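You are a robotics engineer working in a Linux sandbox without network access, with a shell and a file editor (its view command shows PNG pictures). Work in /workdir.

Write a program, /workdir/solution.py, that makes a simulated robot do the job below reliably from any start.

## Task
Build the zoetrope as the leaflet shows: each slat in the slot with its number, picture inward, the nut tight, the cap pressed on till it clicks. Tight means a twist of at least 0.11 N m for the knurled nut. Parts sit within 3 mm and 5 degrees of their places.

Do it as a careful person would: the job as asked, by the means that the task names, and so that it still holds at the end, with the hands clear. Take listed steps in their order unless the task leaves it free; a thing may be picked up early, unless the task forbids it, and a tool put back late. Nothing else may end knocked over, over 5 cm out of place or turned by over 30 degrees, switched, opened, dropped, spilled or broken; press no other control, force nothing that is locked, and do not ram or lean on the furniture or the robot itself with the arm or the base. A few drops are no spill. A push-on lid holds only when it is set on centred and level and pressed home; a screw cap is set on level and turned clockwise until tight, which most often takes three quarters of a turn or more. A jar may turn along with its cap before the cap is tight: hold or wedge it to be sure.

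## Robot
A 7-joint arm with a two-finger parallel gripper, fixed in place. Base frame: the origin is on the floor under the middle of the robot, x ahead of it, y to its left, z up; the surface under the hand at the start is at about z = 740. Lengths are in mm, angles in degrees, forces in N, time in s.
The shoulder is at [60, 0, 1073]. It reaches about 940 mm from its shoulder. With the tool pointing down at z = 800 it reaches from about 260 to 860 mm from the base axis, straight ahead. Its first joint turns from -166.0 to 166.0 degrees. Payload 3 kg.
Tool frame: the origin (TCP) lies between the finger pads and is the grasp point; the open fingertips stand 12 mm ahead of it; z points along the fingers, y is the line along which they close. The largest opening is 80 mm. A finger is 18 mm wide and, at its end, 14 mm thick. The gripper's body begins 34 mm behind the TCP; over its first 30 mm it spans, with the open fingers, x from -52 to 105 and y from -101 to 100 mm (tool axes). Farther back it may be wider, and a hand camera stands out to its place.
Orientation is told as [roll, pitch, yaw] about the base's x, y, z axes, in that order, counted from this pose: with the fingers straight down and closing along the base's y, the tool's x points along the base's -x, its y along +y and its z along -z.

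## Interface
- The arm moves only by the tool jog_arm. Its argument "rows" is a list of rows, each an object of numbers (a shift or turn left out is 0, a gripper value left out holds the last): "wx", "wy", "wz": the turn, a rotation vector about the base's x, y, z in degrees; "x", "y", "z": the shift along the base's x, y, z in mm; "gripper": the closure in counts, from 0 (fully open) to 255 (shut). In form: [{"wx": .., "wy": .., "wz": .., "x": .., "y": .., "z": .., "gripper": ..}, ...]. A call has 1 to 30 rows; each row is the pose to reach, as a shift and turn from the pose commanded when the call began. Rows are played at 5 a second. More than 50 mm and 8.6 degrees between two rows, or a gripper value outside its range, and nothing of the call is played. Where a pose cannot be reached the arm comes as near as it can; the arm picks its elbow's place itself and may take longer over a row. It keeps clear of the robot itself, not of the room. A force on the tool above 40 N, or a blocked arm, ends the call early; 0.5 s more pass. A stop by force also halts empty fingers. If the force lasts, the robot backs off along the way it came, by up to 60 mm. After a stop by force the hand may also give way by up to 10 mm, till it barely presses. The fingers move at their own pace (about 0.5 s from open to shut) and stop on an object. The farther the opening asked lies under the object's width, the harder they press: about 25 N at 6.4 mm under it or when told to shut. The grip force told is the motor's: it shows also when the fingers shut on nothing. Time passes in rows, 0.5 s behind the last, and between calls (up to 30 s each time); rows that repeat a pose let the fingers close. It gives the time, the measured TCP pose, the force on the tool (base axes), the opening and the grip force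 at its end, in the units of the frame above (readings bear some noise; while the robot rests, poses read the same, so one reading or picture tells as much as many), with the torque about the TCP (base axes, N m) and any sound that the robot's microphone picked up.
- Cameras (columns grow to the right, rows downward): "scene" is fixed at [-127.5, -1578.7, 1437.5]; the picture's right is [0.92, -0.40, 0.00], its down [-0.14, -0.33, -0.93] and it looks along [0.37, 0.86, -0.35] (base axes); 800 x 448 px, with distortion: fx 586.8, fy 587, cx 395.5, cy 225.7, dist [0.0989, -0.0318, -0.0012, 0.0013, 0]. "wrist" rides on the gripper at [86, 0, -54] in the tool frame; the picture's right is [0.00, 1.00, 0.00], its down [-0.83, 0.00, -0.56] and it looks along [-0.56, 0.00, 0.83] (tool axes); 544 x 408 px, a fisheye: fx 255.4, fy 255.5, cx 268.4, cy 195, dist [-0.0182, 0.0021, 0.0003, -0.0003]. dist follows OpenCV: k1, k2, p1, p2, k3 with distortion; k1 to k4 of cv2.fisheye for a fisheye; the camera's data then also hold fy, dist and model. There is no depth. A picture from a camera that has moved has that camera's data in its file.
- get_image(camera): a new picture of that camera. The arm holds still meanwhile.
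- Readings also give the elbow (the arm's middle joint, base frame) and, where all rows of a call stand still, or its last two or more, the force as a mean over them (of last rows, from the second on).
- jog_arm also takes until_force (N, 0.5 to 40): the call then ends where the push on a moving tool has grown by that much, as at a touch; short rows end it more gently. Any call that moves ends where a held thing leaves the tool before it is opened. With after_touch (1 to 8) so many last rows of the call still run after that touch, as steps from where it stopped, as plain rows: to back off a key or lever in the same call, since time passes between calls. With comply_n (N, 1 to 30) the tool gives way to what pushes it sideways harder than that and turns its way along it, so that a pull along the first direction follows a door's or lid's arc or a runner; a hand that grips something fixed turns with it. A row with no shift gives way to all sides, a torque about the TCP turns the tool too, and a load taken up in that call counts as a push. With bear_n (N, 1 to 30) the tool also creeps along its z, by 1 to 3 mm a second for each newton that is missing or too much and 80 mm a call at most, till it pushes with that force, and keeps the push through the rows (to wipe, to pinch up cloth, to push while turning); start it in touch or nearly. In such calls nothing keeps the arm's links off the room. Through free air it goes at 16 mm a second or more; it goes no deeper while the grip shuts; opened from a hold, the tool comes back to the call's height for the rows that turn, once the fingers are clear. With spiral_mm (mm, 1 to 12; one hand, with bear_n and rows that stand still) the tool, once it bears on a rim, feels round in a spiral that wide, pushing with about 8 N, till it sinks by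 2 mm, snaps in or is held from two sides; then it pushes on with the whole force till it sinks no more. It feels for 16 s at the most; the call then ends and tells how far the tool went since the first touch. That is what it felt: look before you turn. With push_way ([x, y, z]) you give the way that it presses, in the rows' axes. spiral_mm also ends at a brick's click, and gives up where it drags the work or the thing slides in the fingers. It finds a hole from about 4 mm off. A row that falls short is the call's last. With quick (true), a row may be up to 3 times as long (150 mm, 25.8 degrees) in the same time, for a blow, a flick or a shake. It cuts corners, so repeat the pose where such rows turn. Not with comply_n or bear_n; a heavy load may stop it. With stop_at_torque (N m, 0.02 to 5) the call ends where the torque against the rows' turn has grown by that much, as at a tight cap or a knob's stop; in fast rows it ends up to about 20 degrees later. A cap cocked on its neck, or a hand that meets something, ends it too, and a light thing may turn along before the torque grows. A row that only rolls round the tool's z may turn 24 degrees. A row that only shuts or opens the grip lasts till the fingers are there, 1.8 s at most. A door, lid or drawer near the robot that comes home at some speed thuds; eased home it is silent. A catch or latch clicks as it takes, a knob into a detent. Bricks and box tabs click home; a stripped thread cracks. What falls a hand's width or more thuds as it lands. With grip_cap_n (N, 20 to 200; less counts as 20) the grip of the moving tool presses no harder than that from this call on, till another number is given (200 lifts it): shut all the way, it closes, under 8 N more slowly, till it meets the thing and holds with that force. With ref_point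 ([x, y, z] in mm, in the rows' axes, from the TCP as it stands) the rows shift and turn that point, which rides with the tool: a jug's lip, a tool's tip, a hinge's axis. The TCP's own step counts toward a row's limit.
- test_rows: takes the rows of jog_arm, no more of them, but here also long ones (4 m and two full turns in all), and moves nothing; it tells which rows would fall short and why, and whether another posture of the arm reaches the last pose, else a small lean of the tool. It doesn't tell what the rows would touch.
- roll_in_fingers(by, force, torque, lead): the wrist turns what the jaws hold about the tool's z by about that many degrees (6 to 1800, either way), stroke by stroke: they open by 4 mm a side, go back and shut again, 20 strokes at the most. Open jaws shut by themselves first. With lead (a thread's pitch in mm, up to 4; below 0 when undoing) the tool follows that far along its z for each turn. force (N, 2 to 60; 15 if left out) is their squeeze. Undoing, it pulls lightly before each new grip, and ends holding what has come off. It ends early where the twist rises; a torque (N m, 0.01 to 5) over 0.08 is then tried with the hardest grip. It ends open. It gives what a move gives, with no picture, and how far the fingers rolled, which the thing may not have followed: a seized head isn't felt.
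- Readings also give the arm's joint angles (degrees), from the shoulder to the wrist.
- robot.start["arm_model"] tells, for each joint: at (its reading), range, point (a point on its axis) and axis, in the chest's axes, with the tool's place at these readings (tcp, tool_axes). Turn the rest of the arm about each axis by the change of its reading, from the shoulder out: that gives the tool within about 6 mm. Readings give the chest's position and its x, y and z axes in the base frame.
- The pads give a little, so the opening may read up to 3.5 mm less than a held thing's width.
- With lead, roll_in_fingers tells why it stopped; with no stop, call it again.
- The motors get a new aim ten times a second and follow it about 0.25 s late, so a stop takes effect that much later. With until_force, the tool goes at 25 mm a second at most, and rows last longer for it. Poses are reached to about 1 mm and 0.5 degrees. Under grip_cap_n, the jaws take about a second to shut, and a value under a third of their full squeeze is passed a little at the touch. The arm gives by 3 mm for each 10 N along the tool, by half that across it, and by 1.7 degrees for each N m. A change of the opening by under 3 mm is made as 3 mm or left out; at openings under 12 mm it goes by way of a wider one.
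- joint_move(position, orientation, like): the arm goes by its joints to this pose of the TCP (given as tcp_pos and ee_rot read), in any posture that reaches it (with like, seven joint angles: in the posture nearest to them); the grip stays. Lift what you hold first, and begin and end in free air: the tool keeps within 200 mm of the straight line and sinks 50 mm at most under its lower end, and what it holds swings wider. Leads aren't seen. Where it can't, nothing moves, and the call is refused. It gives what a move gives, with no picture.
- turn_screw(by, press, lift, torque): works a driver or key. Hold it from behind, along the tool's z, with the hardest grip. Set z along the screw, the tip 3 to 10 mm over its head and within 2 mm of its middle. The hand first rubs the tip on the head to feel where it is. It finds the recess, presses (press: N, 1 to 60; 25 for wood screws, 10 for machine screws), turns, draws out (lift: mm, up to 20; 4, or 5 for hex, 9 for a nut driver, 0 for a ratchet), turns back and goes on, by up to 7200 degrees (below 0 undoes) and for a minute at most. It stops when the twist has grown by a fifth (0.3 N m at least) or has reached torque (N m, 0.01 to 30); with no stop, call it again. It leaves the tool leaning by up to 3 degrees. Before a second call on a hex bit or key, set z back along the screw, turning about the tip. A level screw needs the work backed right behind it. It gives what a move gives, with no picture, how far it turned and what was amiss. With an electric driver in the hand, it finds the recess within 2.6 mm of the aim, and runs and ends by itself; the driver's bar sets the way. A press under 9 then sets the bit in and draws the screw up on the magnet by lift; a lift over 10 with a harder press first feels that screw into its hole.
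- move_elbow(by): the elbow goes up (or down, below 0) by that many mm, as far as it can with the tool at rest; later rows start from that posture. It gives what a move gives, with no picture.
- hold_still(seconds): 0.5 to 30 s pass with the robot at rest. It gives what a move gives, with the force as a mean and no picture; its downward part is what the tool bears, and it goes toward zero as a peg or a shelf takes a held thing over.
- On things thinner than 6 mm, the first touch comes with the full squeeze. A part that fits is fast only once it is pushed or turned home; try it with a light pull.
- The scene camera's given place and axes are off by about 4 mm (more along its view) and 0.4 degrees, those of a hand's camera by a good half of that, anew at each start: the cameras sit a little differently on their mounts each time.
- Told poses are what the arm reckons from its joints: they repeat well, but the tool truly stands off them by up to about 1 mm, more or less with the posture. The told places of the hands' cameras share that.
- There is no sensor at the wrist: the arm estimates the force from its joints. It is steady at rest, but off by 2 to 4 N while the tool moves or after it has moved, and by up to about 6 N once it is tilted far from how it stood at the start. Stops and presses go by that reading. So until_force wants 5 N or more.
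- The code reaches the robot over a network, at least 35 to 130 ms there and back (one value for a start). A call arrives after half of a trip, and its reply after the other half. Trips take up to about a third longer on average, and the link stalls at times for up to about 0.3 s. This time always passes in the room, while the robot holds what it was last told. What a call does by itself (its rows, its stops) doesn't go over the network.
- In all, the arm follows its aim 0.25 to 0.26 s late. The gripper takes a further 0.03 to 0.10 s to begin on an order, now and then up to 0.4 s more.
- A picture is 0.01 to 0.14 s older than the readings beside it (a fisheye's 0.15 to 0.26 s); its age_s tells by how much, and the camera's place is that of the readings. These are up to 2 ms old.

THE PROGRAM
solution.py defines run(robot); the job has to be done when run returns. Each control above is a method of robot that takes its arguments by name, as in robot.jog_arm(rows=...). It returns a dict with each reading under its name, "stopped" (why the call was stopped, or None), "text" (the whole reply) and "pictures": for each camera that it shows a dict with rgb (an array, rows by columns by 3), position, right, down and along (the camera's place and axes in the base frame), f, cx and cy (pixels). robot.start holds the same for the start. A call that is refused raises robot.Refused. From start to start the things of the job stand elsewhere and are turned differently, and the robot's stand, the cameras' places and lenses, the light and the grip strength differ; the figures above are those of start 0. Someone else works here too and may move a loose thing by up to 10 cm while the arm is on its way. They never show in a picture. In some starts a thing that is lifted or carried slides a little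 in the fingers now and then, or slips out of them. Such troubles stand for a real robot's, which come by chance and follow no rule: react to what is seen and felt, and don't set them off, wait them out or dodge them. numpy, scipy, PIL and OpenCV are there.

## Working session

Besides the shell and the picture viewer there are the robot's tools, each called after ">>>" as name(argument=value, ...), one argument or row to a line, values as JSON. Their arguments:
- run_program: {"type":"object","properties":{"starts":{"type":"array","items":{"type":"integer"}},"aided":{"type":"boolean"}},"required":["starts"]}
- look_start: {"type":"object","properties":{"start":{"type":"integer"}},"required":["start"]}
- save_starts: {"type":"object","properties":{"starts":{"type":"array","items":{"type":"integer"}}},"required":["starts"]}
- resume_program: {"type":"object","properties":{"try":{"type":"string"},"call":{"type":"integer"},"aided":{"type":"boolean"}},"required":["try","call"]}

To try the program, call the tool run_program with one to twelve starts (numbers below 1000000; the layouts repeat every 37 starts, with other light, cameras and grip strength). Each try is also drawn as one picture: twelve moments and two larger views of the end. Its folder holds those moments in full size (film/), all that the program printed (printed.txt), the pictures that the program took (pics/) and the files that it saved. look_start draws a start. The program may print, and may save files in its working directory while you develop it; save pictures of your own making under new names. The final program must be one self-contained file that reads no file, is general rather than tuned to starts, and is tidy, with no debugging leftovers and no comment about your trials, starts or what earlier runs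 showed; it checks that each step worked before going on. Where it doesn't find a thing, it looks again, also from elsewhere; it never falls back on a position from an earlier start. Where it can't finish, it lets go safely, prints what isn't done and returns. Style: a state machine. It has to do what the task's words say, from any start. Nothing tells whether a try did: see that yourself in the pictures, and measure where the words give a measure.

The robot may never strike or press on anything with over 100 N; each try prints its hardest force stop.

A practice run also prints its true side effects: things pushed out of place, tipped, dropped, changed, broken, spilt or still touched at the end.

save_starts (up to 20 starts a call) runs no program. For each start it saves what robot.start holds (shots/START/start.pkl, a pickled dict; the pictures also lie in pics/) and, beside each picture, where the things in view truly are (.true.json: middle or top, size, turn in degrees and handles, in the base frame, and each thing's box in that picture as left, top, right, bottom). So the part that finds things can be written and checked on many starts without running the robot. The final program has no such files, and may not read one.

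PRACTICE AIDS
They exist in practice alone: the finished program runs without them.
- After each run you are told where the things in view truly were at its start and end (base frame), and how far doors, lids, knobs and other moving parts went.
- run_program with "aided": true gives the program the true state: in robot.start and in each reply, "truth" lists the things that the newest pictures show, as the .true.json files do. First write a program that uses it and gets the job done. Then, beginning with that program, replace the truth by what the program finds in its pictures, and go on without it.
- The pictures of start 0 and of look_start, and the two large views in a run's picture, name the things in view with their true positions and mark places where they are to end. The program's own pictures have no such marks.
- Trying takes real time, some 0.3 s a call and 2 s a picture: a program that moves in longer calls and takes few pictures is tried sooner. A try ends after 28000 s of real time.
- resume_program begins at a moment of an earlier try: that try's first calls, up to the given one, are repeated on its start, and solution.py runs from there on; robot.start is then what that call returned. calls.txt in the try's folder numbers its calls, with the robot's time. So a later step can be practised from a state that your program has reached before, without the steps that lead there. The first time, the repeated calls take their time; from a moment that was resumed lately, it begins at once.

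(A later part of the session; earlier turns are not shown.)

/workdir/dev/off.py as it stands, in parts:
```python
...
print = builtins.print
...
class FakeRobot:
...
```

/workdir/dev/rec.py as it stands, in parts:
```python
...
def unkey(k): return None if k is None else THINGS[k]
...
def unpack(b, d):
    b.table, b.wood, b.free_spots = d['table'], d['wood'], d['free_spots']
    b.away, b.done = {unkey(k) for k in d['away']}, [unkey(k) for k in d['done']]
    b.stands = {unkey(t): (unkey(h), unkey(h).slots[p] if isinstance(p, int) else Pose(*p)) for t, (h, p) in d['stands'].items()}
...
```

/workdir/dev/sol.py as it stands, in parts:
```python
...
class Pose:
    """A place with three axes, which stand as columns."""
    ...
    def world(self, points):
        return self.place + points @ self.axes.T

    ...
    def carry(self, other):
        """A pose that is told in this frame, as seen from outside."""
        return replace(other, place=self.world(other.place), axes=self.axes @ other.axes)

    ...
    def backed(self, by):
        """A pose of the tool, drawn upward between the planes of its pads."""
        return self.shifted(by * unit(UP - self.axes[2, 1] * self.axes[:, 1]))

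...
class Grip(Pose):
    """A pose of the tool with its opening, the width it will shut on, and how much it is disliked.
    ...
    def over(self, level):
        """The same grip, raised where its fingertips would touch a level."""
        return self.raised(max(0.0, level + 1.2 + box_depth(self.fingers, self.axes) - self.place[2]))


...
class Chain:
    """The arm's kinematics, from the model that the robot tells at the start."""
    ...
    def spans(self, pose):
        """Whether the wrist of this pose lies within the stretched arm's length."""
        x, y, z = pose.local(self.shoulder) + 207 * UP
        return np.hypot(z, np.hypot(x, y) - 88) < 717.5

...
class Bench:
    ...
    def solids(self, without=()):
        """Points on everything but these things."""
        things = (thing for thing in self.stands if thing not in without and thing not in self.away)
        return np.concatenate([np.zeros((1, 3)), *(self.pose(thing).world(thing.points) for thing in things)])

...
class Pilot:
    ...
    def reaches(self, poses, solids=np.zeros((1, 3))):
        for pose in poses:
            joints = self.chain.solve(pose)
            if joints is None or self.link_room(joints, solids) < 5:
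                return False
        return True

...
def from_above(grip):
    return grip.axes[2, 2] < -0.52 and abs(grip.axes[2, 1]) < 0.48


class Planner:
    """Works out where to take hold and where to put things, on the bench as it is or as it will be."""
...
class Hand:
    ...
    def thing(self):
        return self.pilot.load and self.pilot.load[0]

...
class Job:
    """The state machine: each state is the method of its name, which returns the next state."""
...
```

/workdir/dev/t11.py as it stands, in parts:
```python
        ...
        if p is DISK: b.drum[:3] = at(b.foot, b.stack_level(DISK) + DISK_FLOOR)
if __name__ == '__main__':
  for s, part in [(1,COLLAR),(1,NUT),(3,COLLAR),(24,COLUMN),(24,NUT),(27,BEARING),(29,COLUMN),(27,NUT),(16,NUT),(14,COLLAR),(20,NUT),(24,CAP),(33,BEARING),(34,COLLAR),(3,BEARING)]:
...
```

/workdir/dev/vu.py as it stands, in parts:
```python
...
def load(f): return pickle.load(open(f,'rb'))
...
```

```bash
cd /workdir; cat src/90_job.py; cat dev/rec.py dev/y6.py dev/off.py
```

```text
# ---------------------------------------------------------------- the job

class State(Enum):
    SURVEY = auto()
    CHOOSE = auto()
    FETCH = auto()
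    SET_DOWN = auto()
    SHIFT_RACK = auto()
    THREAD = auto()
    TIGHTEN = auto()
    PRESS = auto()
    SEAT_SLAT = auto()
    TURN_DRUM = auto()
    STRAIGHTEN = auto()
    SEAT_HOOP = auto()
    INSPECT = auto()
    RECOVER = auto()
    SEARCH = auto()
    GIVE_UP = auto()
    DONE = auto()


class Job:
    """The state machine: each state is the method of its name, which returns the next state."""
    PATIENCE = 70

    def __init__(self, robot):
        self.arm, self.bench = Arm(robot), Bench()
        self.pilot, self.planner = Pilot(self.arm, self.bench), Planner(self.arm, self.bench)
        self.scout, self.hand = Scout(self.arm, self.bench, self.pilot), Hand(self.arm, self.bench, self.pilot)
        self.thing = None
        self.lost_at = None
        self.trouble = "it takes too many steps"
        self.slats_upright = False
        self.counts = Counter()
        self.dragged = {rack: np.zeros(3) for rack in RACKS}

    def run(self, state=State.SURVEY):
        while state is not State.DONE:
            if self.count("steps", self.bench.next) > self.PATIENCE:
                state = State.GIVE_UP
            state = self.step(state)

    def step(self, state):
        try:
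            return getattr(self, state.name.lower())()
        except Lost as trouble:
            self.trouble, self.thing, self.lost_at = trouble, trouble.thing, None
            return State.SEARCH
        except Setback as trouble:
            self.trouble = trouble
            return State.RECOVER
        except GiveUp as trouble:
            self.trouble = trouble
            return State.GIVE_UP

    def count(self, *key):
        """How often this has come up, this time included."""
        self.counts[key] += 1
        return self.counts[key]

    def survey(self):
        self.scout.survey(17 * (self.count("survey") % 3 - 1))
        return State.CHOOSE

    def choose(self):
        """Goes on with the next thing, or first sees to one that the drum would be in the way of."""
        bench, self.thing = self.bench, self.hand.thing or self.bench.next
        if not len(bench.free_spots):
            return State.SURVEY
        if self.hand.thing:
            return self.placing()
        if self.thing is None:
            return State.INSPECT
        if self.thing is HOOP and not self.slats_upright and bench.knows(HOOP) and not bench.lies_askew(HOOP):
            return State.STRAIGHTEN
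        for later in {DISK: (COLLAR, NUT, CAP), SLATS[0]: SLATS[1:]}.get(self.thing, ()):
            if bench.knows(later) and not self.planner.is_handy(later) and self.count("ahead", later) < 3:
                self.thing = later
                return State.SHIFT_RACK if later in SLATS else State.FETCH
        return State.FETCH

    def placing(self):
        """The state that puts down what is held."""
        if self.thing in SLATS:
            return State.SEAT_SLAT
        if self.thing is not self.bench.next or not self.hand.grip.true:
            return State.SET_DOWN
        if self.thing is HOOP:
            return State.SEAT_HOOP if self.slats_upright else State.SET_DOWN
        return State.THREAD

    # Taking things up and putting them aside

    def fetch(self):
        bench, planner, thing = self.bench, self.planner, self.thing
        if not bench.knows(thing) or (bench.lies_askew(thing) and thing is not self.scout.just_found):
            raise Lost(thing)
        grip = planner.direct_grip(thing) if thing in SLATS else planner.grip(thing)
        if grip is None and thing in SLATS:
            can_turn = bench.slats_in(DISK) and not bench.lies_askew(thing) and planner.true_grip(thing)
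            if can_turn and self.count("turn", thing) < 3:
                return State.TURN_DRUM
            grip = planner.passing_grip(thing)
        if grip is None:
            return State.SHIFT_RACK
        pose, grip = self.look_before_taking(thing, grip)
        if pose is None:
            return State.FETCH
        self.hand.take(thing, pose, grip)
        self.scout.just_found = None
        if bench.holder(thing) is FOOT:
            return State.TIGHTEN if thing is NUT else State.PRESS
        self.hand.draw_out()
        return self.placing()

    def look_before_taking(self, thing, grip):
        """Measures a thing from close by and hovers over the grip; tells its pose and the grip, unless it has moved."""
        arm, bench, scout = self.arm, self.bench, self.scout
        planned, holder = bench.pose(thing), bench.holder(thing)
        if holder in RACKS:
            pose = scout.check_slat(thing, scout.face_slat(thing, grip))
        else:
            self.pilot.travel(grip.backed(min(thing.rise, 80)))
            if holder:
                scout.check_spindle(arm.look())
            elif not bench.lies_askew(thing):
                scout.check(thing, arm.look())
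            pose = bench.pose(thing)
        if apart(bench.place(thing), planned.place) > 5 or angle_between(pose.axes, planned.axes) > 4:
            return None, None
        grip = pose.carry(planned.relate(grip))
        if holder in RACKS:
            self.pilot.travel(grip.backed(30))
        return pose, grip

    def set_down(self):
        """Puts what is held on the bench, where it can be taken with a better grip."""
        arm, bench, hand, thing = self.arm, self.bench, self.hand, self.thing
        down = self.planner.free_spot(thing, hand.grip)
        if down is None:
            raise GiveUp(f"there is no free place for the {thing.name}")
        self.pilot.travel(down.backed(30))
        hand.check_hold()
        arm.feel(down.backed(0.5), 8, step=4)
        pose = hand.pose
        hand.release(hand.grip.width + 5, 24, rows=6)
        hand.release(down.opening, 21, rows=1)
        standing = upright(at(pose.place, bench.table), pose.facing * (thing is DISK))
        bench.enter(thing, pose if thing in SLATS else standing)
        return State.CHOOSE

    def shift_rack(self):
        """Drags a rack a little by one of its slats, to make room for the hand."""
        arm, bench = self.arm, self.bench
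        shift = self.planner.rack_shift(self.thing, self.dragged)
        if shift is None:
            if self.thing is bench.next:
                raise GiveUp(f"there is no way to take hold of the {self.thing.name}")
            self.counts["ahead", self.thing] = 3
            return State.CHOOSE
        by, slat, grip = shift
        rack = bench.holder(slat)
        pose, grip = self.look_before_taking(slat, grip)
        if pose:
            self.hand.close_on(grip)
            arm.feel(grip.shifted(by), 18, step=2.5)
            moved = at(arm.tool.place - grip.place, 0)
            self.dragged[rack] += moved
            bench.enter(rack, bench.pose(rack).shifted(0.93 * moved))
            self.hand.release(9, 30, rows=5)
        return State.CHOOSE

    # The parts on the spindle

    def thread(self):
        arm, bench, hand, part = self.arm, self.bench, self.hand, self.thing
        hover = self.planner.over_spindle(part, hand.grip)
        if hover is None:
            return State.SET_DOWN
        self.pilot.travel(hover)
        view = arm.look()
        hand.check_hold()
        if part is not DISK:
            self.scout.check_spindle(view)
        tip = upright(bench.pose(FOOT).world(Foot.SPINDLE * UP), hand.pose.facing)
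        if apart(tip.place, hand.pose.place) > 6:
            return State.THREAD
        arm.heard = ""
        if part is CAP:
            hand.feel_in(tip, 12, 5, 8, HOLE_SEARCH)
            return State.PRESS
        if part is NUT:
            hand.feel_in(tip, 24, 9, 8, HOLE_SEARCH)
            return State.TIGHTEN
        hand.feel_in(tip, 14, 9, 10, HOLE_SEARCH)
        shoulder = upright(at(hand.pose.place, bench.table + Foot.SHOULDER), tip.facing)
        depth = min(shoulder.place[2] - bench.home(part).place[2] - 1.5, hand.grip.place[2] + 7)
        hand.feel_in(shoulder, depth, depth / 2, 10, SHOULDER_SEARCH)
        return self.leave_on_spindle()

    def leave_on_spindle(self):
        """Lets go of the part, and sees that it sits at its place."""
        arm, bench, part, facing = self.arm, self.bench, self.thing, self.hand.pose.facing
        self.hand.release(2 * part.radius + 14, bench.table + Foot.SPINDLE + 45 - arm.aim.place[2], step=15)
        bench.mount(part)
        if part is DISK:
            bench.enter(DISK, upright(bench.place(DISK), facing))
        view = arm.look()
        with suppress(Lost):
            self.scout.check_spindle(view)
        if not self.scout.is_home(part, [view]) and (part.slides or self.count("unseen", part) < 2):
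            bench.lose(part)
            raise Lost(part)
        return State.CHOOSE

    def tighten(self):
        """Runs the nut down, and then feels that it takes well over the twist that counts as tight."""
        arm = self.arm
        with self.hand.never_lifting():
            for _ in range(5):
                reply = arm.call("roll_in_fingers", by=720, force=15, torque=0.16, lead=1.0)
                if "rose to the torque" in reply["text"]:
                    break
            arm.line(replace(arm.aim, place=at(self.bench.place(FOOT), arm.aim.place[2])))
            arm.fingers(0)
            if not any(twist > 0.22 for twist in self.hand.twists(-2.5, 5)):
                raise Setback("the nut is not tight")
        return self.leave_on_spindle()

    def press(self):
        """Presses the cap on, a little harder with each step, till it clicks."""
        arm = self.arm
        with self.hand.never_lifting():
            for _ in range(14):
                if not arm.heard_click:
                    arm.play(arm.rows_to(arm.aim.raised(-1.2), rest=2))
            arm.lift(arm.tool.place[2] - arm.aim.place[2])
            if not arm.heard_click:
                raise Setback("the cap does not click")
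        return self.leave_on_spindle()

    # The slats

    def seat_slat(self):
        """Stands the slat that is held in its slot or, with a grip that does not fit there, in another for now."""
        arm, bench, hand, slat = self.arm, self.bench, self.hand, self.thing
        stand = self.planner.free_slot(slat, hand.grip)
        if stand is None:
            return State.SET_DOWN
        holder, slot = stand
        depth = holder.RIM - holder.FLOOR
        for high in (True, False):
            over = bench.pose(holder).carry(slot).raised(depth + 16).carry(hand.grip)
            self.pilot.travel(high and self.pilot.aloft(over) or over)
            view = arm.look()
            hand.check_hold()
            if holder is DISK:
                self.scout.check_spindle(view)
        mouth = bench.pose(holder).carry(slot).raised(depth)
        if hand.feel_in(mouth, depth - 3, 4, 7, SLOT_SEARCH) == depth - 3:
            arm.lift(-2.5, step=1, rest=3)
        hand.release_slat()
        bench.put(slat, holder, slot)
        self.slats_upright = False
        return State.CHOOSE

    def turn_drum(self):
        """Turns the drum so that the next slots come within reach."""
        turns = np.array([by for by in range(-165, 166, 15) if by])
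        gains = self.planner.easy_slats(self.bench.pose(DISK).facing + turns) - abs(turns) / 200
        self.turn_by([turns[i] for i in np.argsort(-gains) if gains[i] > 0])
        return State.CHOOSE

    def turn_by(self, turns):
        """Makes the first of these turns that it can, by a slat that stands in the drum."""
        arm, bench = self.arm, self.bench
        way = self.planner.drum_turn(turns)
        if way is None:
            raise Setback("the drum cannot be turned as it has to be")
        by, slat, grip = way
        pose, grip = self.look_before_taking(slat, grip)
        if pose:
            drum = bench.pose(DISK)
            self.hand.close_on(grip)
            angles = np.r_[np.linspace(0, by, int(abs(by) / 3) + 2), by, by]
            arm.follow([drum.spun(angle).carry(drum.relate(grip)) for angle in angles])
            bench.enter(DISK, drum.spun(by))
            self.hand.release(8.5, 50, rows=8, step=6)
            self.scout.check_spindle(arm.look())

    def measure_leans(self):
        """How far each slat leans outward, and the views that tell it; a slat that does not show is looked for."""
        bench = self.bench
        views = self.scout.look_over(bench.place(DISK), 260, (-90, 90), aside=0)
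        if not self.scout.find(DISK, views, bench.place(DISK), 20):
            raise Lost(DISK)
        leans = {slat: slat_lean(views, bench.home(slat)) for slat in SLATS}
        for slat in SLATS:
            if np.isnan(leans[slat]) and self.count("unseen", slat) < 3:
                bench.lose(slat)
                raise Lost(slat)
        return leans, views

    def straighten(self):
        """Pinches the tops of slats that lean, since the hoop only goes over upright ones."""
        leans, _ = self.measure_leans()
        fussy = self.count("straighten") < 5
        crooked = [slat for slat, lean in leans.items() if lean > 2 or (fussy and lean < -2)]
        for slat in crooked:
            grip = self.planner.best(map(self.bench.pose(slat).carry, slat.pinches), (slat,), (0, 30))
            if grip is None:
                self.turn_by((90, -90, 60, -60))
                break
            self.pilot.travel(grip.backed(25))
            self.arm.line(grip, step=10, rest=1)
            self.hand.release(grip.width, 12, rows=8, step=4)
        self.slats_upright = not crooked
        return State.CHOOSE

    # The hoop

    def seat_hoop(self):
        arm, bench, hand = self.arm, self.bench, self.hand
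        away = at(hand.pose.place - bench.place(DISK), 0)
        if hand.pose.place[2] < bench.place(DISK)[2]:
            hand.bring(hand.pose.shifted(unit(away) * max(0, 215 - np.linalg.norm(away))), step=8)
        grips = (upright(bench.home(HOOP).place + 24 * UP, yaw).carry(hand.grip) for yaw in YAWS)
        hover = self.planner.best((replace(grip, cost=abs(apart(grip.place, arm.chain.shoulder) - 540) / 20)
                                   for grip in grips), SLATS, (0, -24))
        if hover is None:
            return State.SET_DOWN
        self.pilot.travel(hover)
        for gap in (19, 15):
            view = arm.look()
            hand.check_hold()
            self.scout.check_drum(view)
            fit = fit_outline([view], HOOP.outline, hand.pose, TILTING, 7)
            if fit.share(40) < 0.3:
                raise Setback("the hoop does not show in the hand")
            self.pilot.load = HOOP, fit.pose.relate(replace(hand.grip, place=arm.aim.place, axes=arm.aim.axes))
            hand.bring(upright(bench.home(HOOP).place + gap * UP, fit.pose.facing), step=3, swing=1, rest=2)
        arm.lift(2 - gap, step=1.5, rest=2)
        hand.release(24, 40, rows=5)
        bench.mount(HOOP)
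        return State.CHOOSE

    def inspect(self):
        """Sees that the hoop sits at its place, and pushes back the slats that lean inward under it."""
        bench, home = self.bench, self.bench.home(HOOP)
        leans, views = self.measure_leans()
        fit = fit_outline(views, HOOP.outline, home.raised(2), TILTING, 7)
        if fit.share() < 0.4 or np.abs(fit.pose.place - home.place).max() > 2.6 or fit.pose.tilt > 1.6:
            self.slats_upright = False
            bench.lose(HOOP)
            raise Lost(HOOP)
        rounds = self.count("inspect")
        crooked = [slat for slat, lean in leans.items() if lean < (-1.8 if rounds < 3 else -2.7)]
        if not crooked:
            return State.DONE
        if rounds > 8:
            print("Built, but these still lean inward:", ", ".join(slat.name for slat in crooked))
            return State.DONE
        for slat in crooked:
            self.push_out(slat)
        return State.INSPECT

    def push_out(self, slat):
        arm, pose = self.arm, self.bench.pose(slat)
        push = self.planner.best(map(pose.carry, slat.pushes), (slat,), (0, 40), least=2)
        if push:
            clear = push.shifted(14 * pose.axes[:, 0])
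            self.pilot.travel(clear.raised(30))
            arm.line(clear, step=10)
            arm.line(push, step=2, rest=8)
            arm.line(clear, step=2)

    # When something has gone wrong

    def recover(self):
        """Backs off after a setback.

        What is still held is tried again, and then set down for a new grip; what has left the fingers is looked for.
        """
        arm, hand = self.arm, self.hand
        arm.settle(1.5)
        holds, self.lost_at, self.scout.just_found = hand.holds(), arm.tool.place, None
        if not holds:
            arm.fingers(arm.gap + 14)
        if arm.aim.place[2] < self.pilot.clear_height(arm.aim):
            arm.play(arm.rows_to(arm.aim.backed(24), step=8))
        if holds:
            self.thing, tries = hand.thing, self.count("held", hand.thing)
            if tries % (4 if hand.thing in SLATS else 2) == 0:
                return State.SET_DOWN
            if hand.thing in SLATS:
                self.scout.measure_held(90 * (tries % 4 - 1))
        elif hand.thing:
            self.thing, self.pilot.load = hand.thing, None
            return State.SEARCH
        return State.CHOOSE

    def search(self):
        self.scout.search(self.thing, self.lost_at)
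        return State.CHOOSE

    def give_up(self):
        """Puts down what is held, draws the hand clear, and tells what is left."""
        arm, bench, hand = self.arm, self.bench, self.hand
        with suppress(Setback, GiveUp):
            if hand.holds():
                self.thing = hand.thing
                self.set_down()
        with suppress(Setback):
            if hand.holds():
                arm.feel(arm.aim.raised(bench.table - arm.aim.place[2]), 8, step=4)
            hand.release(arm.gap + 14, max(0, bench.table + 260 - arm.aim.place[2]))
        left = [thing.name for thing in ORDER if thing not in bench.done] or ["the last check"]
        print(f"Stopped, as {self.trouble}. Not done:", ", ".join(left))
        return State.DONE


def run(robot):
    Job(robot).run()


# ---- dev only
import pickle, time, traceback, builtins, os
np.set_printoptions(precision=1, suppress=True, linewidth=220)
_log = open('log.txt', 'a')
def print(*a, **k):
    builtins.print(*a, **k, file=_log, flush=True)
class Rec:
    count = 0; truth = []; calls = 0; own = 0; budget = 1500; job = None; skip = False
class OutOfBudget(BaseException): pass
class Proxy:
    """Counts calls, logs stops and sounds."""
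    def __init__(self, robot): self._r = robot; self.start = robot.start; self.Refused = robot.Refused
    def __getattr__(self, name):
        def call(**k):
            Rec.calls += 1; Rec.own += 1
            if Rec.own > Rec.budget: raise OutOfBudget()
            try: o = getattr(self._r, name)(**k)
            except self._r.Refused as e:
                print('   ! refused', Rec.calls, name, str(e)[:200], {a: np.round(b).tolist() for a, b in k.items() if a != 'rows'}); raise
            text = o.get('text', '')
            heard = [l for l in text.split('\n') if 'heard' in l]
            if heard or (o.get('stopped') and ('until_force' not in k or 'left' in o['stopped'])) or 'hold nothing' in text or 'out of reach' in text:
                print('   !', Rec.calls, name, 't=%.0f' % o['t'], o['tcp_pos'], o['finger_gap'], (o.get('stopped') or '')[:150], [h[-80:] for h in heard], o['wrist_force'][2], 'reach' * ('out of reach' in text))
            return o
        return call
THINGS = (*ORDER, FOOT, LEAFLET, *RACKS)
def key(t): return None if t is None else THINGS.index(t)
def unkey(k): return None if k is None else THINGS[k]
def pack(b):
    return dict(table=b.table, wood=b.wood, free_spots=b.free_spots, away=[key(t) for t in b.away], done=[key(t) for t in b.done],
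                stands={key(t): (key(h), h.slots.index(p) if h and p in h.slots else (p.place, p.axes)) for t, (h, p) in b.stands.items()})
def unpack(b, d):
    b.table, b.wood, b.free_spots = d['table'], d['wood'], d['free_spots']
    b.away, b.done = {unkey(k) for k in d['away']}, [unkey(k) for k in d['done']]
    b.stands = {unkey(t): (unkey(h), unkey(h).slots[p] if isinstance(p, int) else Pose(*p)) for t, (h, p) in d['stands'].items()}
def _rec_look(self):
    self.settle()
    o = self.robot.get_image(camera="wrist")
    Rec.truth = o.get('truth', [])
    pic = o['pictures']['wrist']; job = Rec.job; load = job.pilot.load
    pickle.dump(dict(pic=pic, p=self.tool.place, R=self.tool.axes, gap=self.gap, errors=self.errors, truth=Rec.truth, bench=pack(job.bench), call=Rec.calls,
                     load=load and (key(load[0]), load[1].__dict__)), open('p%03d.pkl' % Rec.count, 'wb'))
    Rec.count += 1
    if load and Rec.truth:
        thing, grip = load; pose = grip.holding(self.tool); mid = pose.world(thing.box[0, 5] / 2 * UP)
        t = min(tr(thing.name.split()[0]), key=lambda t: np.linalg.norm(t['centre'] - mid), default=None)
        if t:
            off = (t['centre'] - mid) @ self.tool.axes
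            if abs(off).max() > 2.2 or t.get('tilt', 0) > 1: print('   HAND', thing.name, 'p', Rec.count - 1, 'off', off, 'tilt', t.get('tilt'), 'gap', self.gap)
    return View(Shot(pic, self.tool, self.gap), self.errors)
Arm.look = _rec_look
def tr(name):
    return [t for t in Rec.truth if name in t['name']]
def dump_state(job):
    load = job.pilot.load
    pickle.dump(dict(bench=pack(job.bench), errors=job.arm.errors, thing=key(job.thing), load=load and (key(load[0]), load[1].__dict__), lost_at=job.lost_at,
                     aim=(job.arm.aim.place, job.arm.aim.axes), dragged=[job.dragged[r] for r in RACKS], upright=job.slats_upright), open('state_%04d.pkl' % Rec.calls, 'wb'))
def resume(robot, run, call):
    d = pickle.load(open('/workdir/runs/%s/state_%04d.pkl' % (run, call), 'rb'))
    first = pickle.load(open('/workdir/runs/%s/start.pkl' % run, 'rb'))
    p = Proxy(robot); p.start = {**first, **{k: v for k, v in robot.start.items() if k != 'arm_model'}}
    job = Rec.job = Job(p); unpack(job.bench, d['bench']); job.arm.errors = d['errors']; job.thing = unkey(d['thing']); job.lost_at = d['lost_at']
    job.pilot.load = d['load'] and (unkey(d['load'][0]), Grip(**d['load'][1])); job.arm.aim = Pose(*d['aim']); job.dragged = dict(zip(RACKS, d['dragged'])); job.slats_upright = d.get('upright', False)
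    Rec.calls = call; pickle.dump(first, open('start.pkl', 'wb'))
    return job
def fresh(robot):
    pickle.dump({k: v for k, v in robot.start.items() if k not in ('pictures', 'truth')}, open('start.pkl', 'wb'))
    Rec.job = Job(Proxy(robot))
    return Rec.job
_step = Job.step
def step(self, state):
    dump_state(self)
    if state in (State.RECOVER, State.SEARCH, State.GIVE_UP): print('  TROUBLE', self.trouble)
    if state is not State.CHOOSE: print('%s %s t=%.0f p=%d c=%d' % (state.name, self.thing and self.thing.name, self.arm.reply['t'], Rec.count, Rec.calls))
    t0 = time.process_time()
    r = _step(self, state)
    if time.process_time() - t0 > 6: print('   slow', state.name, round(time.process_time() - t0))
    return r
Job.step = step
_sink = Hand.sink
def sink(self, mouth, depth, force):
    r = _sink(self, mouth, depth, force)
    if r != depth: print('   sink %.1f of %.1f' % (r, depth), mouth.place, self.arm.reply['wrist_force'])
    return r
Hand.sink = sink
_ml = Job.measure_leans
def ml(self):
    r = _ml(self); print('   leans', np.array(list(r[0].values())), 'p', Rec.count)
    if HOOP in self.bench.done:
        fit = fit_outline(r[1], HOOP.outline, self.bench.home(HOOP).raised(2), TILTING, 7)
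        print('   hoop', fit.pose.place - self.bench.home(HOOP).place, 'tilt %.1f share %.2f' % (fit.pose.tilt, fit.share()))
    return r
Job.measure_leans = ml
_take = Hand.take
def take(self, thing, pose, grip):
    if grip.axes[2, 2] > -0.999 or grip.cost > 15: print('   grip', thing.name, 'tilt %.0f cost %.0f w %.0f' % (180 - grip.tilt, grip.cost, grip.width), grip.true)
    return _take(self, thing, pose, grip)
Hand.take = take
def versus(thing, pose):
    mid = pose.world(thing.middle); t = min(tr(thing.name.split()[0]), key=lambda t: np.linalg.norm(t['centre'] - mid), default=None)
    return '%s tilt %.0f' % (mid.round(), pose.tilt) + (' true tilt %s err %s' % (t.get('tilt'), (mid - t['centre']).round()) if t else '')
_best = Hunt.best
def best(self, guesses, seeds):
    r = _best(self, guesses, seeds); print('   hunt p%d' % Rec.count, ' '.join('%.2f' % v[0] for v in r), versus(self.thing, r[0][1])); return r
Hunt.best = best
_ef = Bench.enter_fallen
def ef(self, thing, pose):
    _ef(self, thing, pose); print('   FOUND', thing.name, self.holder(thing) and self.holder(thing).name, versus(thing, self.pose(thing)))
Bench.enter_fallen = ef
_mh = Scout.measure_held
def mh(self, spin):
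    thing, a = self.pilot.load; _mh(self, spin); b = self.pilot.load[1]; tool = self.arm.tool
    print('   held', (b.holding(tool).place - a.holding(tool).place) @ tool.axes, 'turn %.1f' % angle_between(a.axes, b.axes), versus(thing, b.holding(tool)))
Scout.measure_held = mh
_gu = Job.give_up
def gu(self):
    # dev: go on past a slat that is lost, to see more of the job
    if Rec.skip and self.thing in SLATS and self.thing not in self.bench.done and not self.hand.thing and self.count('skip') < 4:
        print('   SKIP', self.thing.name, [(t['centre'], t['yaw'], t['tilt']) for t in tr('slat') if t.get('tilt', 0) > 5])
        self.bench.done.append(self.thing); self.bench.away.add(self.thing); return State.CHOOSE
    return _gu(self)
Job.give_up = gu
def guarded(f):
    try: f()
    except OutOfBudget: print('OUT OF BUDGET')
    except Exception: print(traceback.format_exc())
    print('END calls', Rec.calls, 'done', len(Rec.job.bench.done))
def run(robot):
    guarded(fresh(robot).run)


def run(robot):
    """Dev: the whole job with deliberate drops."""
    Rec.skip, Rec.budget = True, 2200
    job = fresh(robot); arm = job.arm
    rng = np.random.default_rng(int(abs(robot.start['tcp_pos'][0] * 70 + robot.start['tcp_pos'][1] * 30)) + 1)
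    doomed = {STACK[rng.integers(6)], *(SLATS[i] for i in rng.choice(12, 4, replace=False))}
    travel = Pilot.travel
    def dropping(self, goal):
        if self.load and self.load[0] in doomed:
            thing, grip = self.load; doomed.discard(thing)
            up, stops, down = self._route(goal)
            if rng.random() < 0.5:
                arm.follow(up[1:max(2, int(len(up) * rng.uniform(0.3, 1)) + 1)])
            else:
                arm.follow(up[1:]); q = stops[0] + (stops[1] - stops[0]) * rng.uniform(0.1, 0.8)
                arm.swing_to(self.chain.forward(q)[0], q)
            arm.fingers(grip.width + 12); arm.fingers(0)
            raise Setback('DROPPED %s at %s' % (thing.name, arm.tool.place.round()))
        return travel(self, goal)
    Pilot.travel = dropping
    guarded(job.run)
import sys, os, builtins; sys.path.insert(0,'/workdir/dev')
os.chdir('/workdir/tmp')
exec(open('/workdir/dev/sol.py').read() + open('/workdir/dev/rec.py').read().split('def _rec_look')[0])
print = builtins.print
from vu import load, save, mont, plane
import glob
np.set_printoptions(precision=2, suppress=True, linewidth=170)
def S(f):
    d = load(f); return Shot(d['pic'], Pose(np.array(d['p']), d['R']), d['gap'])
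def draw(v, outline=None, fit=None, i=0, s=1.5, crop=None, pose=None, im=None):
    if im is None: im = cv2.resize(v.shot.picture['rgb'], None, fx=s, fy=s, interpolation=cv2.INTER_CUBIC)
    if outline is None: return im
    pose = pose or fit.pose
    pts, _, shows = outline(pose.local(v.origin))
    Q = (v.pixels(pose.world(pts)) + .5) * s - .5
    for p, a, g in zip(Q, fit.seen[i] if fit else shows, fit.met[i] if fit else shows):
        if a: cv2.circle(im, tuple(p.round().astype(int)), 1, (0, 255, 0) if g else (0, 0, 255), -1)
    if crop:
        c = Q.mean(0).astype(int); im = np.pad(im, ((crop, crop), (crop, crop), (0, 0)))[max(c[1], 0):c[1] + 2 * crop, max(c[0], 0):c[0] + 2 * crop]
    return im
def out(ims, cols, f='a'): save('/workdir/tmp/%s.png' % f, mont(ims, cols))
T = load('/workdir/data/T.pkl')
def true(s, n):
    k = [k for k in T[s] if n in k]
    return T[s][k[0]] if k else []
def surv(s):
    f = '/workdir/data/%d/cal.pkl' % s
    e, t = load(f) if os.path.exists(f) else (np.zeros(9), 740.0)
    return [View(S(f), e) for f in ['/workdir/data/%d/s%d.pkl' % (s, k) for k in range(11)] if os.path.exists(f)], t
def P(run, i, e=None):
    """run like '033_start0'; picture i"""
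    d = load('/workdir/runs/%s/p%03d.pkl' % (run, i))
    v = View(Shot(d['pic'], Pose(np.array(d['p']), d['R']), d['gap']), d['errors'] if e is None else e); v.truth = d['truth']; v.d = d
    return v
class FakeRobot:
    def __init__(self, s): self.start = load('/workdir/shots/%d/start.pkl' % (s % 37))
def job_at(run, i):
    """The job as it stood at picture i of a run."""
    v = P(run, i); job = Job(FakeRobot(0)); job.arm.chain = Chain(load('/workdir/runs/%s/start.pkl' % run))
    unpack(job.bench, v.d['bench']); job.arm.errors = v.d['errors']; job.arm.aim = job.arm.tool = v.shot.tool
    job.pilot.load = v.d['load'] and (unkey(v.d['load'][0]), Grip(**v.d['load'][1]))
    return job
def layout(s):
    job = Job(FakeRobot(s)); unpack(job.bench, load('/workdir/data/%d/bench2.pkl' % s)); return job
```

```bash
cd /workdir; cat dev/lg.sh; dev/lg.sh 042 13 170 | grep -v "HAND\|leans\|slow" | head -150
```

```text
#!/bin/bash
# short view of a run's logs
for d in /workdir/runs/$1_start${2:-*}; do echo "== $(basename $d)"; grep -v '^FETCH\|^SEAT_SLAT\|^THREAD\|^TIGHTEN\|^PRESS\|^SURVEY\|^STRAIGHTEN\|slow SURVEY\|heard: snap\|rose to the torque\|sink 1[78]\.. of 24\|sink [678]\.. of 12\|^RECOVER\|^SEAT_HOOP\|^INSPECT\|   grip ' $d/log.txt | sed 's/; the commanded pose is now the measured one//' | uniq | cut -c1-${3:-170}; done
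== 042_start13
   ! 218 jog_arm t=448 [359.8, 78.8, 882.4] 29.7  ['heard: thud'] -0.9 
  TROUBLE DROPPED cap at [360.  79. 882.]
SEARCH cap t=454 p=38 c=222
  TROUBLE the cap does not click
  TROUBLE the cap is not where it was
SEARCH cap t=520 p=44 c=271
   hunt p48 0.75 0.28 0.22 0.21 0.21 -0.06 -0.26 [455. 306. 878.] tilt 6 true tilt 0 err [ 1. -1. -1.]
   hunt p52 0.88 0.85 0.84 0.84 [455. 306. 878.] tilt 1
   FOUND cap foot [454. 306. 878.] tilt 0
   ! 363 jog_arm t=645 [230.7, 663.6, 960.7] 17.0  ['heard: thud'] -0.4 
  TROUBLE DROPPED slat 2 at [231. 664. 961.]
SEARCH slat 2 t=651 p=58 c=367
   hunt p62 0.60 0.48 0.38 0.24 0.20 0.17 0.12 [231. 664. 791.] tilt 0 true tilt 0 err [ 1.  0. -3.]
   hunt p66 0.66 0.28 0.24 0.24 [231. 664. 791.] tilt 0 true tilt 0 err [ 1.  0. -3.]
   FOUND slat 2 rack [231. 664. 792.] tilt 0 true tilt 0 err [ 1. -0. -2.]
   ! 437 jog_arm t=753 [668.6, 231.8, 1024.8] 17.0  ['heard: thud'] -0.2 
  TROUBLE DROPPED slat 3 at [ 669.  232. 1025.]
SEARCH slat 3 t=758 p=70 c=440
   hunt p74 0.71 0.69 0.11 0.07 0.04 -0.00 -0.32 [747. 263. 740.] tilt 91 true tilt 90 err [ 1. -1. -2.]
   hunt p78 0.66 0.66 0.66 0.66 [747. 264. 740.] tilt 89 true tilt 90 err [ 1. -0. -2.]
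   FOUND slat 3 None [747. 264. 741.] tilt 90 true tilt 90 err [ 1. -0. -1.]
SHIFT_RACK slat 3 t=798 p=78 c=467
  TROUBLE there is no way to take hold of the slat 3
GIVE_UP slat 3 t=798 p=78 c=467
   SKIP slat 3 [([746.0, 264.0, 742.0], -98.0, 90)]
   ! 565 jog_arm t=925 [289.9, 646.6, 1016.0] 17.0  ['heard: thud'] -0.1 
  TROUBLE DROPPED slat 7 at [ 290.  647. 1016.]
SEARCH slat 7 t=930 p=88 c=568
   hunt p92 0.88 0.88 0.13 0.10 0.00 -0.23 -0.35 [290. 648. 804.] tilt 0 true tilt 0 err [ 1. -0. -3.]
   hunt p96 0.81 0.81 0.81 0.81 [290. 648. 804.] tilt 0 true tilt 0 err [ 1. -0. -3.]
   FOUND slat 7 None [290. 648. 804.] tilt 0 true tilt 0 err [ 1. -0. -3.]
SHIFT_RACK slat 7 t=973 p=96 c=595
  TROUBLE the fingers met something on their way down
  TROUBLE the slat 7 is not where it was
SEARCH slat 7 t=1016 p=97 c=619
   hunt p101 0.78 0.10 0.07 0.01 0.00 -0.01 -0.36 [277. 649. 804.] tilt 0 true tilt 0 err [ 1. -1. -3.]
   hunt p105 0.89 0.89 0.89 0.89 [278. 649. 804.] tilt 0 true tilt 0 err [ 2. -1. -3.]
   FOUND slat 7 None [278. 649. 804.] tilt 0 true tilt 0 err [ 2. -1. -3.]
SHIFT_RACK slat 7 t=1055 p=105 c=646
   ! 659 jog_arm t=1081 [368.1, 566.0, 832.5] 5.1  ['heard: thud'] 0.6 
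   sink -14.0 of 5.5 [518.6 366.7 821.1] [-0.8, -0.2, 0.1]
   sink -13.9 of 5.5 [521.8 369.8 821.1] [0.2, 0.9, 0.0]
   sink -13.8 of 5.5 [519.8 365.4 821.1] [-1.1, 0.2, 0.4]
   sink -13.6 of 5.5 [517.3 368.  821.1] [-0.4, 0.6, 2.5]
   sink -13.4 of 5.5 [517.5 365.7 821.1] [-0.1, 0.5, 0.9]
   sink -12.6 of 5.5 [519.7 367.7 821.1] [0.1, 0.5, -0.6]
  TROUBLE the slat 7 does not go in
   held [16.4  0.3 12.6] turn 2.1 [ 73. 241. 960.] tilt 2 true tilt 4 err [ 0.  6. -4.]
   sink 1.5 of 5.5 [521.8 362.6 821.1] [-1.3, 0.6, 0.6]
   sink -0.5 of 5.5 [525.2 365.4 821.1] [-0.7, 0.2, 0.4]
   sink 1.9 of 5.5 [522.9 361.2 821.1] [-1.1, -0.1, 2.0]
   ! 797 jog_arm t=1271 [773.7, 120.8, 1013.0] 17.0  ['heard: thud'] -0.9 
  TROUBLE DROPPED slat 10 at [ 774.  121. 1013.]
SEARCH slat 10 t=1276 p=118 c=800
   hunt p122 0.77 0.77 0.40 0.37 0.11 -0.04 -0.31 [802.  90. 778.] tilt 90 true tilt 90 err [-0. -1. -1.]
   hunt p126 0.78 0.78 0.78 0.78 [802.  89. 777.] tilt 90 true tilt 90 err [ 0. -2. -2.]
   FOUND slat 10 None [802.  89. 777.] tilt 90 true tilt 90 err [ 0. -2. -2.]
SET_DOWN slat 10 t=1335 p=126 c=835
   ! 840 jog_arm t=1346 [403.9, -61.9, 760.0] 9.9  ['heard: thud, thud'] -1.2 
  TROUBLE the slat 10 is not where it was
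SEARCH slat 10 t=1349 p=126 c=843
   hunt p130 0.57 0.16 0.11 0.09 0.07 0.07 0.07 [513. 242. 863.] tilt 176 true tilt 0 err [-23. -31.   1.]
   hunt p134 0.26 0.21 0.17 -0.08 [513. 262. 811.] tilt 75 true tilt 0 err [-23. -11. -51.]
   hunt p138 0.11 0.07 0.07 0.06 0.06 0.05 0.02 [493. 261. 814.] tilt 110 true tilt 0 err [-43. -12. -48.]
   hunt p145 0.18 0.07 0.06 0.06 0.05 0.04 -0.00 [476. 275. 812.] tilt 73 true tilt 0 err [-60.   2. -50.]
   hunt p152 0.23 0.20 0.15 0.07 0.05 0.00 -0.13 [391. 286. 822.] tilt 104 true tilt 4 err [ 21. -10. -40.]
   hunt p156 0.33 0.28 0.27 0.26 [385. 280. 816.] tilt 97 true tilt 4 err [ 15. -16. -46.]
  TROUBLE the slat 10 is not to be found
GIVE_UP slat 10 t=1540 p=156 c=941
   SKIP slat 10 [([746.0, 264.0, 742.0], -98.0, 90), ([339.0, 697.0, 742.0], -42.0, 90), ([523.0, 363.0, 870.0], -50.0, 11)]
  TROUBLE the slat 11 is not where it was
SEARCH slat 11 t=1550 p=157 c=946
   hunt p161 0.29 0.11 0.09 0.03 0.00 0.00 -0.46 [340. 695. 739.] tilt 89 true tilt 90 err [ 1. -2. -3.]
   hunt p165 0.36 0.36 0.36 0.36 [340. 696. 740.] tilt 89 true tilt 90 err [ 1. -1. -2.]
   hunt p169 0.29 0.07 0.07 0.05 0.04 0.02 -0.46 [340. 695. 739.] tilt 89 true tilt 90 err [ 1. -2. -3.]
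   hunt p173 0.35 0.35 0.35 0.35 [340. 696. 740.] tilt 89 true tilt 90 err [ 1. -1. -2.]
   hunt p180 0.24 0.09 0.08 0.07 0.00 -0.09 -0.39 [340. 695. 738.] tilt 87 true tilt 90 err [ 1. -2. -4.]
   hunt p184 0.34 0.34 0.34 0.34 [339. 696. 739.] tilt 89 true tilt 90 err [ 0. -1. -3.]
   hunt p191 0.20 0.10 0.06 0.06 -0.01 -0.20 -0.44 [340. 695. 739.] tilt 88 true tilt 90 err [ 1. -2. -3.]
   hunt p195 0.35 0.35 0.35 0.35 [340. 696. 740.] tilt 89 true tilt 90 err [ 1. -1. -2.]
  TROUBLE the slat 11 is not to be found
GIVE_UP slat 11 t=1797 p=195 c=1076
   SKIP slat 11 [([746.0, 264.0, 742.0], -98.0, 90), ([339.0, 697.0, 742.0], -42.0, 90), ([523.0, 363.0, 870.0], -50.0, 11)]
  TROUBLE the slat 3 is not where it was
SEARCH slat 3 t=1848 p=200 c=1112
   hunt p204 0.65 0.65 0.65 0.25 0.16 0.06 0.03 [747. 263. 740.] tilt 90 true tilt 90 err [ 1. -1. -2.]
   hunt p208 0.68 0.68 0.68 0.67 [747. 264. 739.] tilt 89 true tilt 90 err [ 1. -0. -3.]
   FOUND slat 3 None [747. 264. 741.] tilt 90 true tilt 90 err [ 1. -0. -1.]
SHIFT_RACK slat 3 t=1891 p=208 c=1138
  TROUBLE there is no way to take hold of the slat 3
GIVE_UP slat 3 t=1891 p=208 c=1138
Stopped, as there is no way to take hold of the slat 3. Not done: slat 3, hoop
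END calls 1140 done 17
```

```bash
cd /workdir; cat src/50_edges.py
```

```text
# ---------------------------------------------------------------- fitting outlines

def edge_offsets(view, points, normals, reach, lines):
    """How far along its normal each point's sharpest edge (or dark line) lies, and how sharp it is."""
    pixel = np.linalg.norm(points - view.origin, axis=1) / view.focal[0]
    count = int(np.ceil(3 * reach / pixel.min())) + 5
    ticks = np.arange(-count, count + 1) * pixel[:, None] / 3
    line = points[:, None] + ticks[..., None] * normals[:, None]
    along = (unit(np.cross(normals, points - view.origin)) * pixel[:, None])[:, None]
    colours, shown = view.sample(line)
    colours = (colours + view.sample(line + along)[0] + view.sample(line - along)[0]) / 3
    if lines:
        bright = np.log(cv2.GaussianBlur(colours.max(2), (0, 0), 1.5, sigmaY=1e-3) + 10)
        sharp = (bright[:, 8:] + bright[:, :-8]) / 2 - bright[:, 4:-4]
    else:
        colours = cv2.GaussianBlur(colours, (0, 0), 1.5, sigmaY=1e-3)
        change = np.linalg.norm(colours[:, 5:-3] - colours[:, 3:-5], axis=2)
        sharp = change / (np.linalg.norm(colours, axis=2).mean(1, keepdims=True) + 10)
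    ticks, each = ticks[:, 4:-4], np.arange(len(points))
    near = (abs(ticks) <= reach + pixel[:, None] / 2) & shown[:, :-8] & shown[:, 8:]
    peak = (sharp * near)[:, 1:-1].argmax(1) + 1
    before, top, after = (sharp[each, peak + k] for k in (-1, 0, 1))
    bend = np.minimum(before + after - 2 * top, -1e-9)
    offsets = ticks[each, peak] + pixel / 3 * np.clip((before - after) / (2 * bend), -1, 1)
    in_sight = near[:, count - 4]
    return offsets, np.where(in_sight & near[each, peak] & (top >= before) & (top >= after), top, 0.0), in_sight


def robust_solve(slopes, values, weights, scale, spread, expected):
    """Weighted least squares that lets go of outliers and keeps within a spread of what is expected."""
    answer, stiff = np.zeros(slopes.shape[1]), (scale / spread) ** 2
    for width in (4, 2, 1, 1, 1):
        w = weights / (1 + ((values - slopes @ answer) / (width * scale)) ** 2) ** 2
        answer = np.linalg.solve((slopes.T * w) @ slopes + np.diag(stiff), (slopes.T * w) @ values + stiff * expected)
    return answer, values - slopes @ answer


@dataclass
class Fit:
    """A fitted pose, with masks (view by point) of the outline's points in sight and of those on an edge."""
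    pose: Pose
    seen: np.ndarray
    met: np.ndarray

    def share(self, least=12):
        return self.met.sum() / max(self.seen.sum(), least)


# How far a fit may stray, along and about a thing's own axes.
SLIDING = np.array([10, 10, 0.01, 0.01, 0.01, 0.01])
TURNING = np.array([10, 10, 0.01, 0.01, 0.01, 6])
TILTING = np.array([10, 10, 10, 5, 5, 0.01])
FREE = np.array([5, 5, 5, 4, 4, 3.0])
BETWEEN_PADS = np.array([8, 0.3, 8, 0.3, 4, 0.3])


def fit_outline(views, outline, start, spread, reach, lines=False):
    """Moves a thing's outline from a starting pose onto the edges in the pictures."""
    x, pose = np.zeros(6), start
    slack = 0.3 + min(np.linalg.norm(view.origin - start.place) for view in views) / 350
    for reach in np.maximum(reach / np.array([1, 2, 4, 8]), 1.6 * slack):
        slopes, values, weights, seen = [], [], [], []
        for view in views:
            eye = pose.local(view.origin)
            points, tangents, shows = outline(eye)
            normals = unit(np.cross(tangents, points - eye))
            offsets, sharp, in_sight = edge_offsets(view, pose.world(points), normals @ pose.axes.T, reach, lines)
            slopes.append(np.c_[normals, np.radians(np.cross(points, normals))])
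            values.append(offsets)
            weights.append(np.clip(sharp / (0.15 if lines else 0.08), 0, 1) ** 2 * shows)
            seen.append(in_sight & shows)
        slopes, values, weights = map(np.concatenate, (slopes, values, weights))
        step, left = robust_solve(slopes, values, weights, reach / 4, spread, -x)
        x = x + step
        pose = start.carry(Pose(x[:3], turn(x[3:])))
    return Fit(pose, np.array(seen), ((weights > 0.1) & (abs(left) < slack)).reshape(len(views), -1))


def slat_lean(views, slot):
    """How far a slat in the drum leans outward, by the top edge of its white panel; nan where it is not seen."""
    leans = np.arange(-6.5, 6.6, 0.25)
    edge = lattice(Slat.THICK / 2, np.r_[-17:-10:2, 11:18:2], Slat.PANEL_TOP)
    bands = edge + np.array([-2.6, -1.0, 1.0, 2.6])[:, None, None] * UP
    points = slot.world(np.einsum("lij,bpj->lbpi", turn(-leans[:, None] * SIDE), bands))
    total, weight = 0.0, 0.0
    for view in views:
        squareness = unit(slot.local(view.origin) - edge.mean(0))[0]
        colours, shown = view.sample(points)
        bright = np.log(colours.min(-1) + 10).mean(-1)
        contrast = bright[:, :2].mean(1) - bright[:, 2:].mean(1)
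        if squareness > 0.25 and shown.all() and contrast.max() > 0.4:
            total, weight = total + squareness * leans[contrast.argmax()], weight + squareness
    return total / weight if weight else np.nan
```

```bash
cd /workdir/dev; cat > t18.py <<'E'
from off import *
import time
def job_state(run, call):
    d = load('/workdir/runs/%s/state_%04d.pkl' % (run, call)); job = Job(FakeRobot(0)); job.arm.chain = job.pilot.chain = Chain(load('/workdir/runs/%s/start.pkl' % run))
    job.planner = Planner(job.arm, job.bench)
    unpack(job.bench, d['bench']); job.arm.errors = d['errors']; job.arm.aim = job.arm.tool = Pose(*d['aim']); job.thing = unkey(d['thing'])
    job.pilot.load = d['load'] and (unkey(d['load'][0]), Grip(**d['load'][1]))
    return job
def why(job, thing):
    b, pl = job.bench, job.planner.pilot
    pose = b.pose(thing); ground = max(b.table, pose.world(thing.points)[:, 2].min()); solids = b.solids((thing,))
    print(thing.name, pose.world(thing.middle), pose.axes)
    c = Counter(); rows = []
    for g0 in thing.grips:
        g = pose.carry(g0).over(ground)
        if not from_above(g): continue
        way = [g.backed(r) for r in (0, thing.rise)]
        sp = [bool(pl.chain.spans(w)) for w in way]
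        room = [round(pl.room(p, solids), 1) for p in (*way, way[0].backed(45), way[0].backed(90))]
        re = [pl.reaches([w], solids) for w in way]
        rows.append((g0.true, round(g0.cost), round(180 - g.tilt), sp, room, re))
    for r in rows[:: max(1, len(rows) // 24)]: print('  ', r)
if __name__ == '__main__':
    for run, call in (('042_start13', 467), ('042_start13', 595)):
        job = job_state(run, call); why(job, job.thing)
E
python3 t18.py; grep -n "SHIFT_RACK" ../runs/042_start2/log.txt
```

```text
slat 4 [311.26 597.4  792.43] [[-0.64  0.77  0.  ]
 [-0.77 -0.64  0.  ]
 [ 0.    0.    1.  ]]
   (True, 0, 0, [True, True], [np.float64(28.8), np.float64(122.0), np.float64(72.1), np.float64(114.4)], [True, True])
   (True, 8, 8, [True, True], [np.float64(24.4), np.float64(117.8), np.float64(68.5), np.float64(110.0)], [True, True])
   (True, 8, 8, [True, True], [np.float64(24.4), np.float64(126.3), np.float64(68.5), np.float64(113.3)], [False, False])
   (True, 16, 16, [True, True], [np.float64(19.8), np.float64(113.8), np.float64(64.6), np.float64(105.7)], [True, True])
   (True, 16, 16, [True, True], [np.float64(15.8), np.float64(119.6), np.float64(55.5), np.float64(99.8)], [False, False])
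   (True, 22, 22, [True, True], [np.float64(12.9), np.float64(110.2), np.float64(57.9), np.float64(101.3)], [True, True])
   (True, 22, 22, [True, True], [np.float64(9.6), np.float64(106.7), np.float64(42.7), np.float64(86.9)], [False, False])
   (True, 60, 30, [True, True], [np.float64(4.2), np.float64(104.4), np.float64(48.7), np.float64(93.6)], [True, True])
   (True, 68, 38, [True, True], [np.float64(0.0), np.float64(99.0), np.float64(39.2), np.float64(84.1)], [True, True])
   (True, 75, 45, [True, True], [np.float64(0.0), np.float64(94.5), np.float64(30.8), np.float64(75.7)], [True, True])
   (True, 75, 45, [True, True], [np.float64(0.0), np.float64(60.9), np.float64(9.0), np.float64(42.6)], [False, False])
   (True, 0, 0, [True, True], [np.float64(28.8), np.float64(122.0), np.float64(72.1), np.float64(114.4)], [True, True])
   (True, 8, 8, [True, True], [np.float64(24.4), np.float64(126.3), np.float64(68.5), np.float64(113.3)], [True, True])
   (True, 8, 8, [True, True], [np.float64(24.4), np.float64(117.8), np.float64(68.5), np.float64(110.0)], [True, True])
   (True, 16, 16, [True, True], [np.float64(19.8), np.float64(129.5), np.float64(64.6), np.float64(109.5)], [True, True])
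   (True, 16, 16, [True, True], [np.float64(9.2), np.float64(113.8), np.float64(54.0), np.float64(98.9)], [True, True])
   (True, 22, 22, [True, True], [np.float64(12.9), np.float64(122.9), np.float64(57.9), np.float64(102.9)], [True, True])
   (True, 22, 22, [True, True], [np.float64(0.0), np.float64(106.0), np.float64(41.0), np.float64(86.0)], [True, True])
   (True, 60, 30, [True, True], [np.float64(4.2), np.float64(113.6), np.float64(48.7), np.float64(93.6)], [True, True])
   (True, 68, 38, [True, True], [np.float64(0.0), np.float64(104.1), np.float64(39.2), np.float64(84.1)], [True, True])
   (True, 75, 45, [True, True], [np.float64(0.0), np.float64(95.7), np.float64(30.8), np.float64(75.7)], [True, True])
   (True, 75, 45, [True, True], [np.float64(0.0), np.float64(57.5), np.float64(0.0), np.float64(37.5)], [True, True])
   (False, 60, 48, [False, False], [np.float64(0.0), np.float64(70.5), np.float64(19.1), np.float64(60.3)], [False, False])
   (False, 68, 56, [False, False], [np.float64(0.0), np.float64(58.1), np.float64(25.8), np.float64(47.8)], [False, False])
   (False, 70, 48, [True, True], [np.float64(0.0), np.float64(84.7), np.float64(0.0), np.float64(67.7)], [False, False])
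   (False, 82, 56, [True, True], [np.float64(-28.4), np.float64(63.8), np.float64(0.0), np.float64(34.3)], [False, False])
slat 7 [290.15 647.53 804.37] [[-0.66  0.75 -0.  ]
 [-0.75 -0.66 -0.  ]
 [-0.    0.    1.  ]]
   (True, 0, 0, [True, True], [np.float64(0.0), np.float64(147.8), np.float64(82.8), np.float64(127.8)], [True, True])
   (True, 8, 8, [True, True], [np.float64(0.0), np.float64(144.8), np.float64(80.1), np.float64(125.0)], [True, True])
   (True, 8, 8, [True, True], [np.float64(0.0), np.float64(144.8), np.float64(79.8), np.float64(124.8)], [False, False])
   (True, 16, 16, [True, True], [np.float64(0.0), np.float64(138.0), np.float64(76.9), np.float64(121.7)], [True, True])
   (True, 16, 16, [True, True], [np.float64(0.0), np.float64(141.3), np.float64(76.4), np.float64(121.3)], [False, False])
   (True, 22, 22, [True, True], [np.float64(0.0), np.float64(132.6), np.float64(71.5), np.float64(115.9)], [True, True])
   (True, 22, 22, [True, True], [np.float64(0.0), np.float64(138.4), np.float64(73.6), np.float64(118.4)], [False, False])
   (True, 60, 30, [True, True], [np.float64(0.0), np.float64(125.6), np.float64(62.0), np.float64(106.3)], [True, True])
   (True, 68, 38, [True, True], [np.float64(0.0), np.float64(113.8), np.float64(52.4), np.float64(96.7)], [True, True])
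   (True, 75, 45, [True, True], [np.float64(0.0), np.float64(103.2), np.float64(44.4), np.float64(88.4)], [True, True])
   (True, 75, 45, [True, True], [np.float64(0.0), np.float64(114.2), np.float64(61.1), np.float64(100.1)], [False, False])
   (True, 0, 0, [True, True], [np.float64(0.0), np.float64(147.8), np.float64(82.8), np.float64(127.8)], [True, True])
   (True, 8, 8, [True, True], [np.float64(0.0), np.float64(144.8), np.float64(79.8), np.float64(124.8)], [True, True])
   (True, 8, 8, [True, True], [np.float64(0.0), np.float64(144.8), np.float64(80.1), np.float64(125.0)], [True, True])
   (True, 16, 16, [True, True], [np.float64(0.0), np.float64(141.3), np.float64(76.4), np.float64(121.3)], [True, True])
   (True, 16, 16, [True, True], [np.float64(0.0), np.float64(130.9), np.float64(66.0), np.float64(110.9)], [True, True])
   (True, 22, 22, [True, True], [np.float64(0.0), np.float64(138.4), np.float64(73.6), np.float64(118.4)], [True, True])
   (True, 22, 22, [True, True], [np.float64(0.0), np.float64(118.0), np.float64(53.1), np.float64(98.1)], [True, True])
   (True, 60, 30, [True, True], [np.float64(0.0), np.float64(133.3), np.float64(69.5), np.float64(114.2)], [True, True])
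   (True, 68, 38, [True, True], [np.float64(0.0), np.float64(124.7), np.float64(65.1), np.float64(106.3)], [True, True])
   (True, 75, 45, [True, True], [np.float64(0.0), np.float64(116.8), np.float64(61.1), np.float64(98.7)], [True, True])
   (True, 75, 45, [True, True], [np.float64(0.0), np.float64(69.5), np.float64(5.7), np.float64(49.5)], [True, True])
   (False, 60, 48, [False, False], [np.float64(39.9), np.float64(83.6), np.float64(50.1), np.float64(71.2)], [False, False])
   (False, 68, 56, [False, False], [np.float64(38.0), np.float64(76.7), np.float64(44.4), np.float64(63.5)], [False, False])
   (False, 70, 48, [True, True], [np.float64(0.0), np.float64(83.7), np.float64(25.3), np.float64(67.7)], [False, False])
   (False, 82, 56, [True, True], [np.float64(-16.9), np.float64(62.1), np.float64(9.6), np.float64(42.9)], [False, False])
103:SHIFT_RACK slat 9 t=1176 p=114 c=703
```

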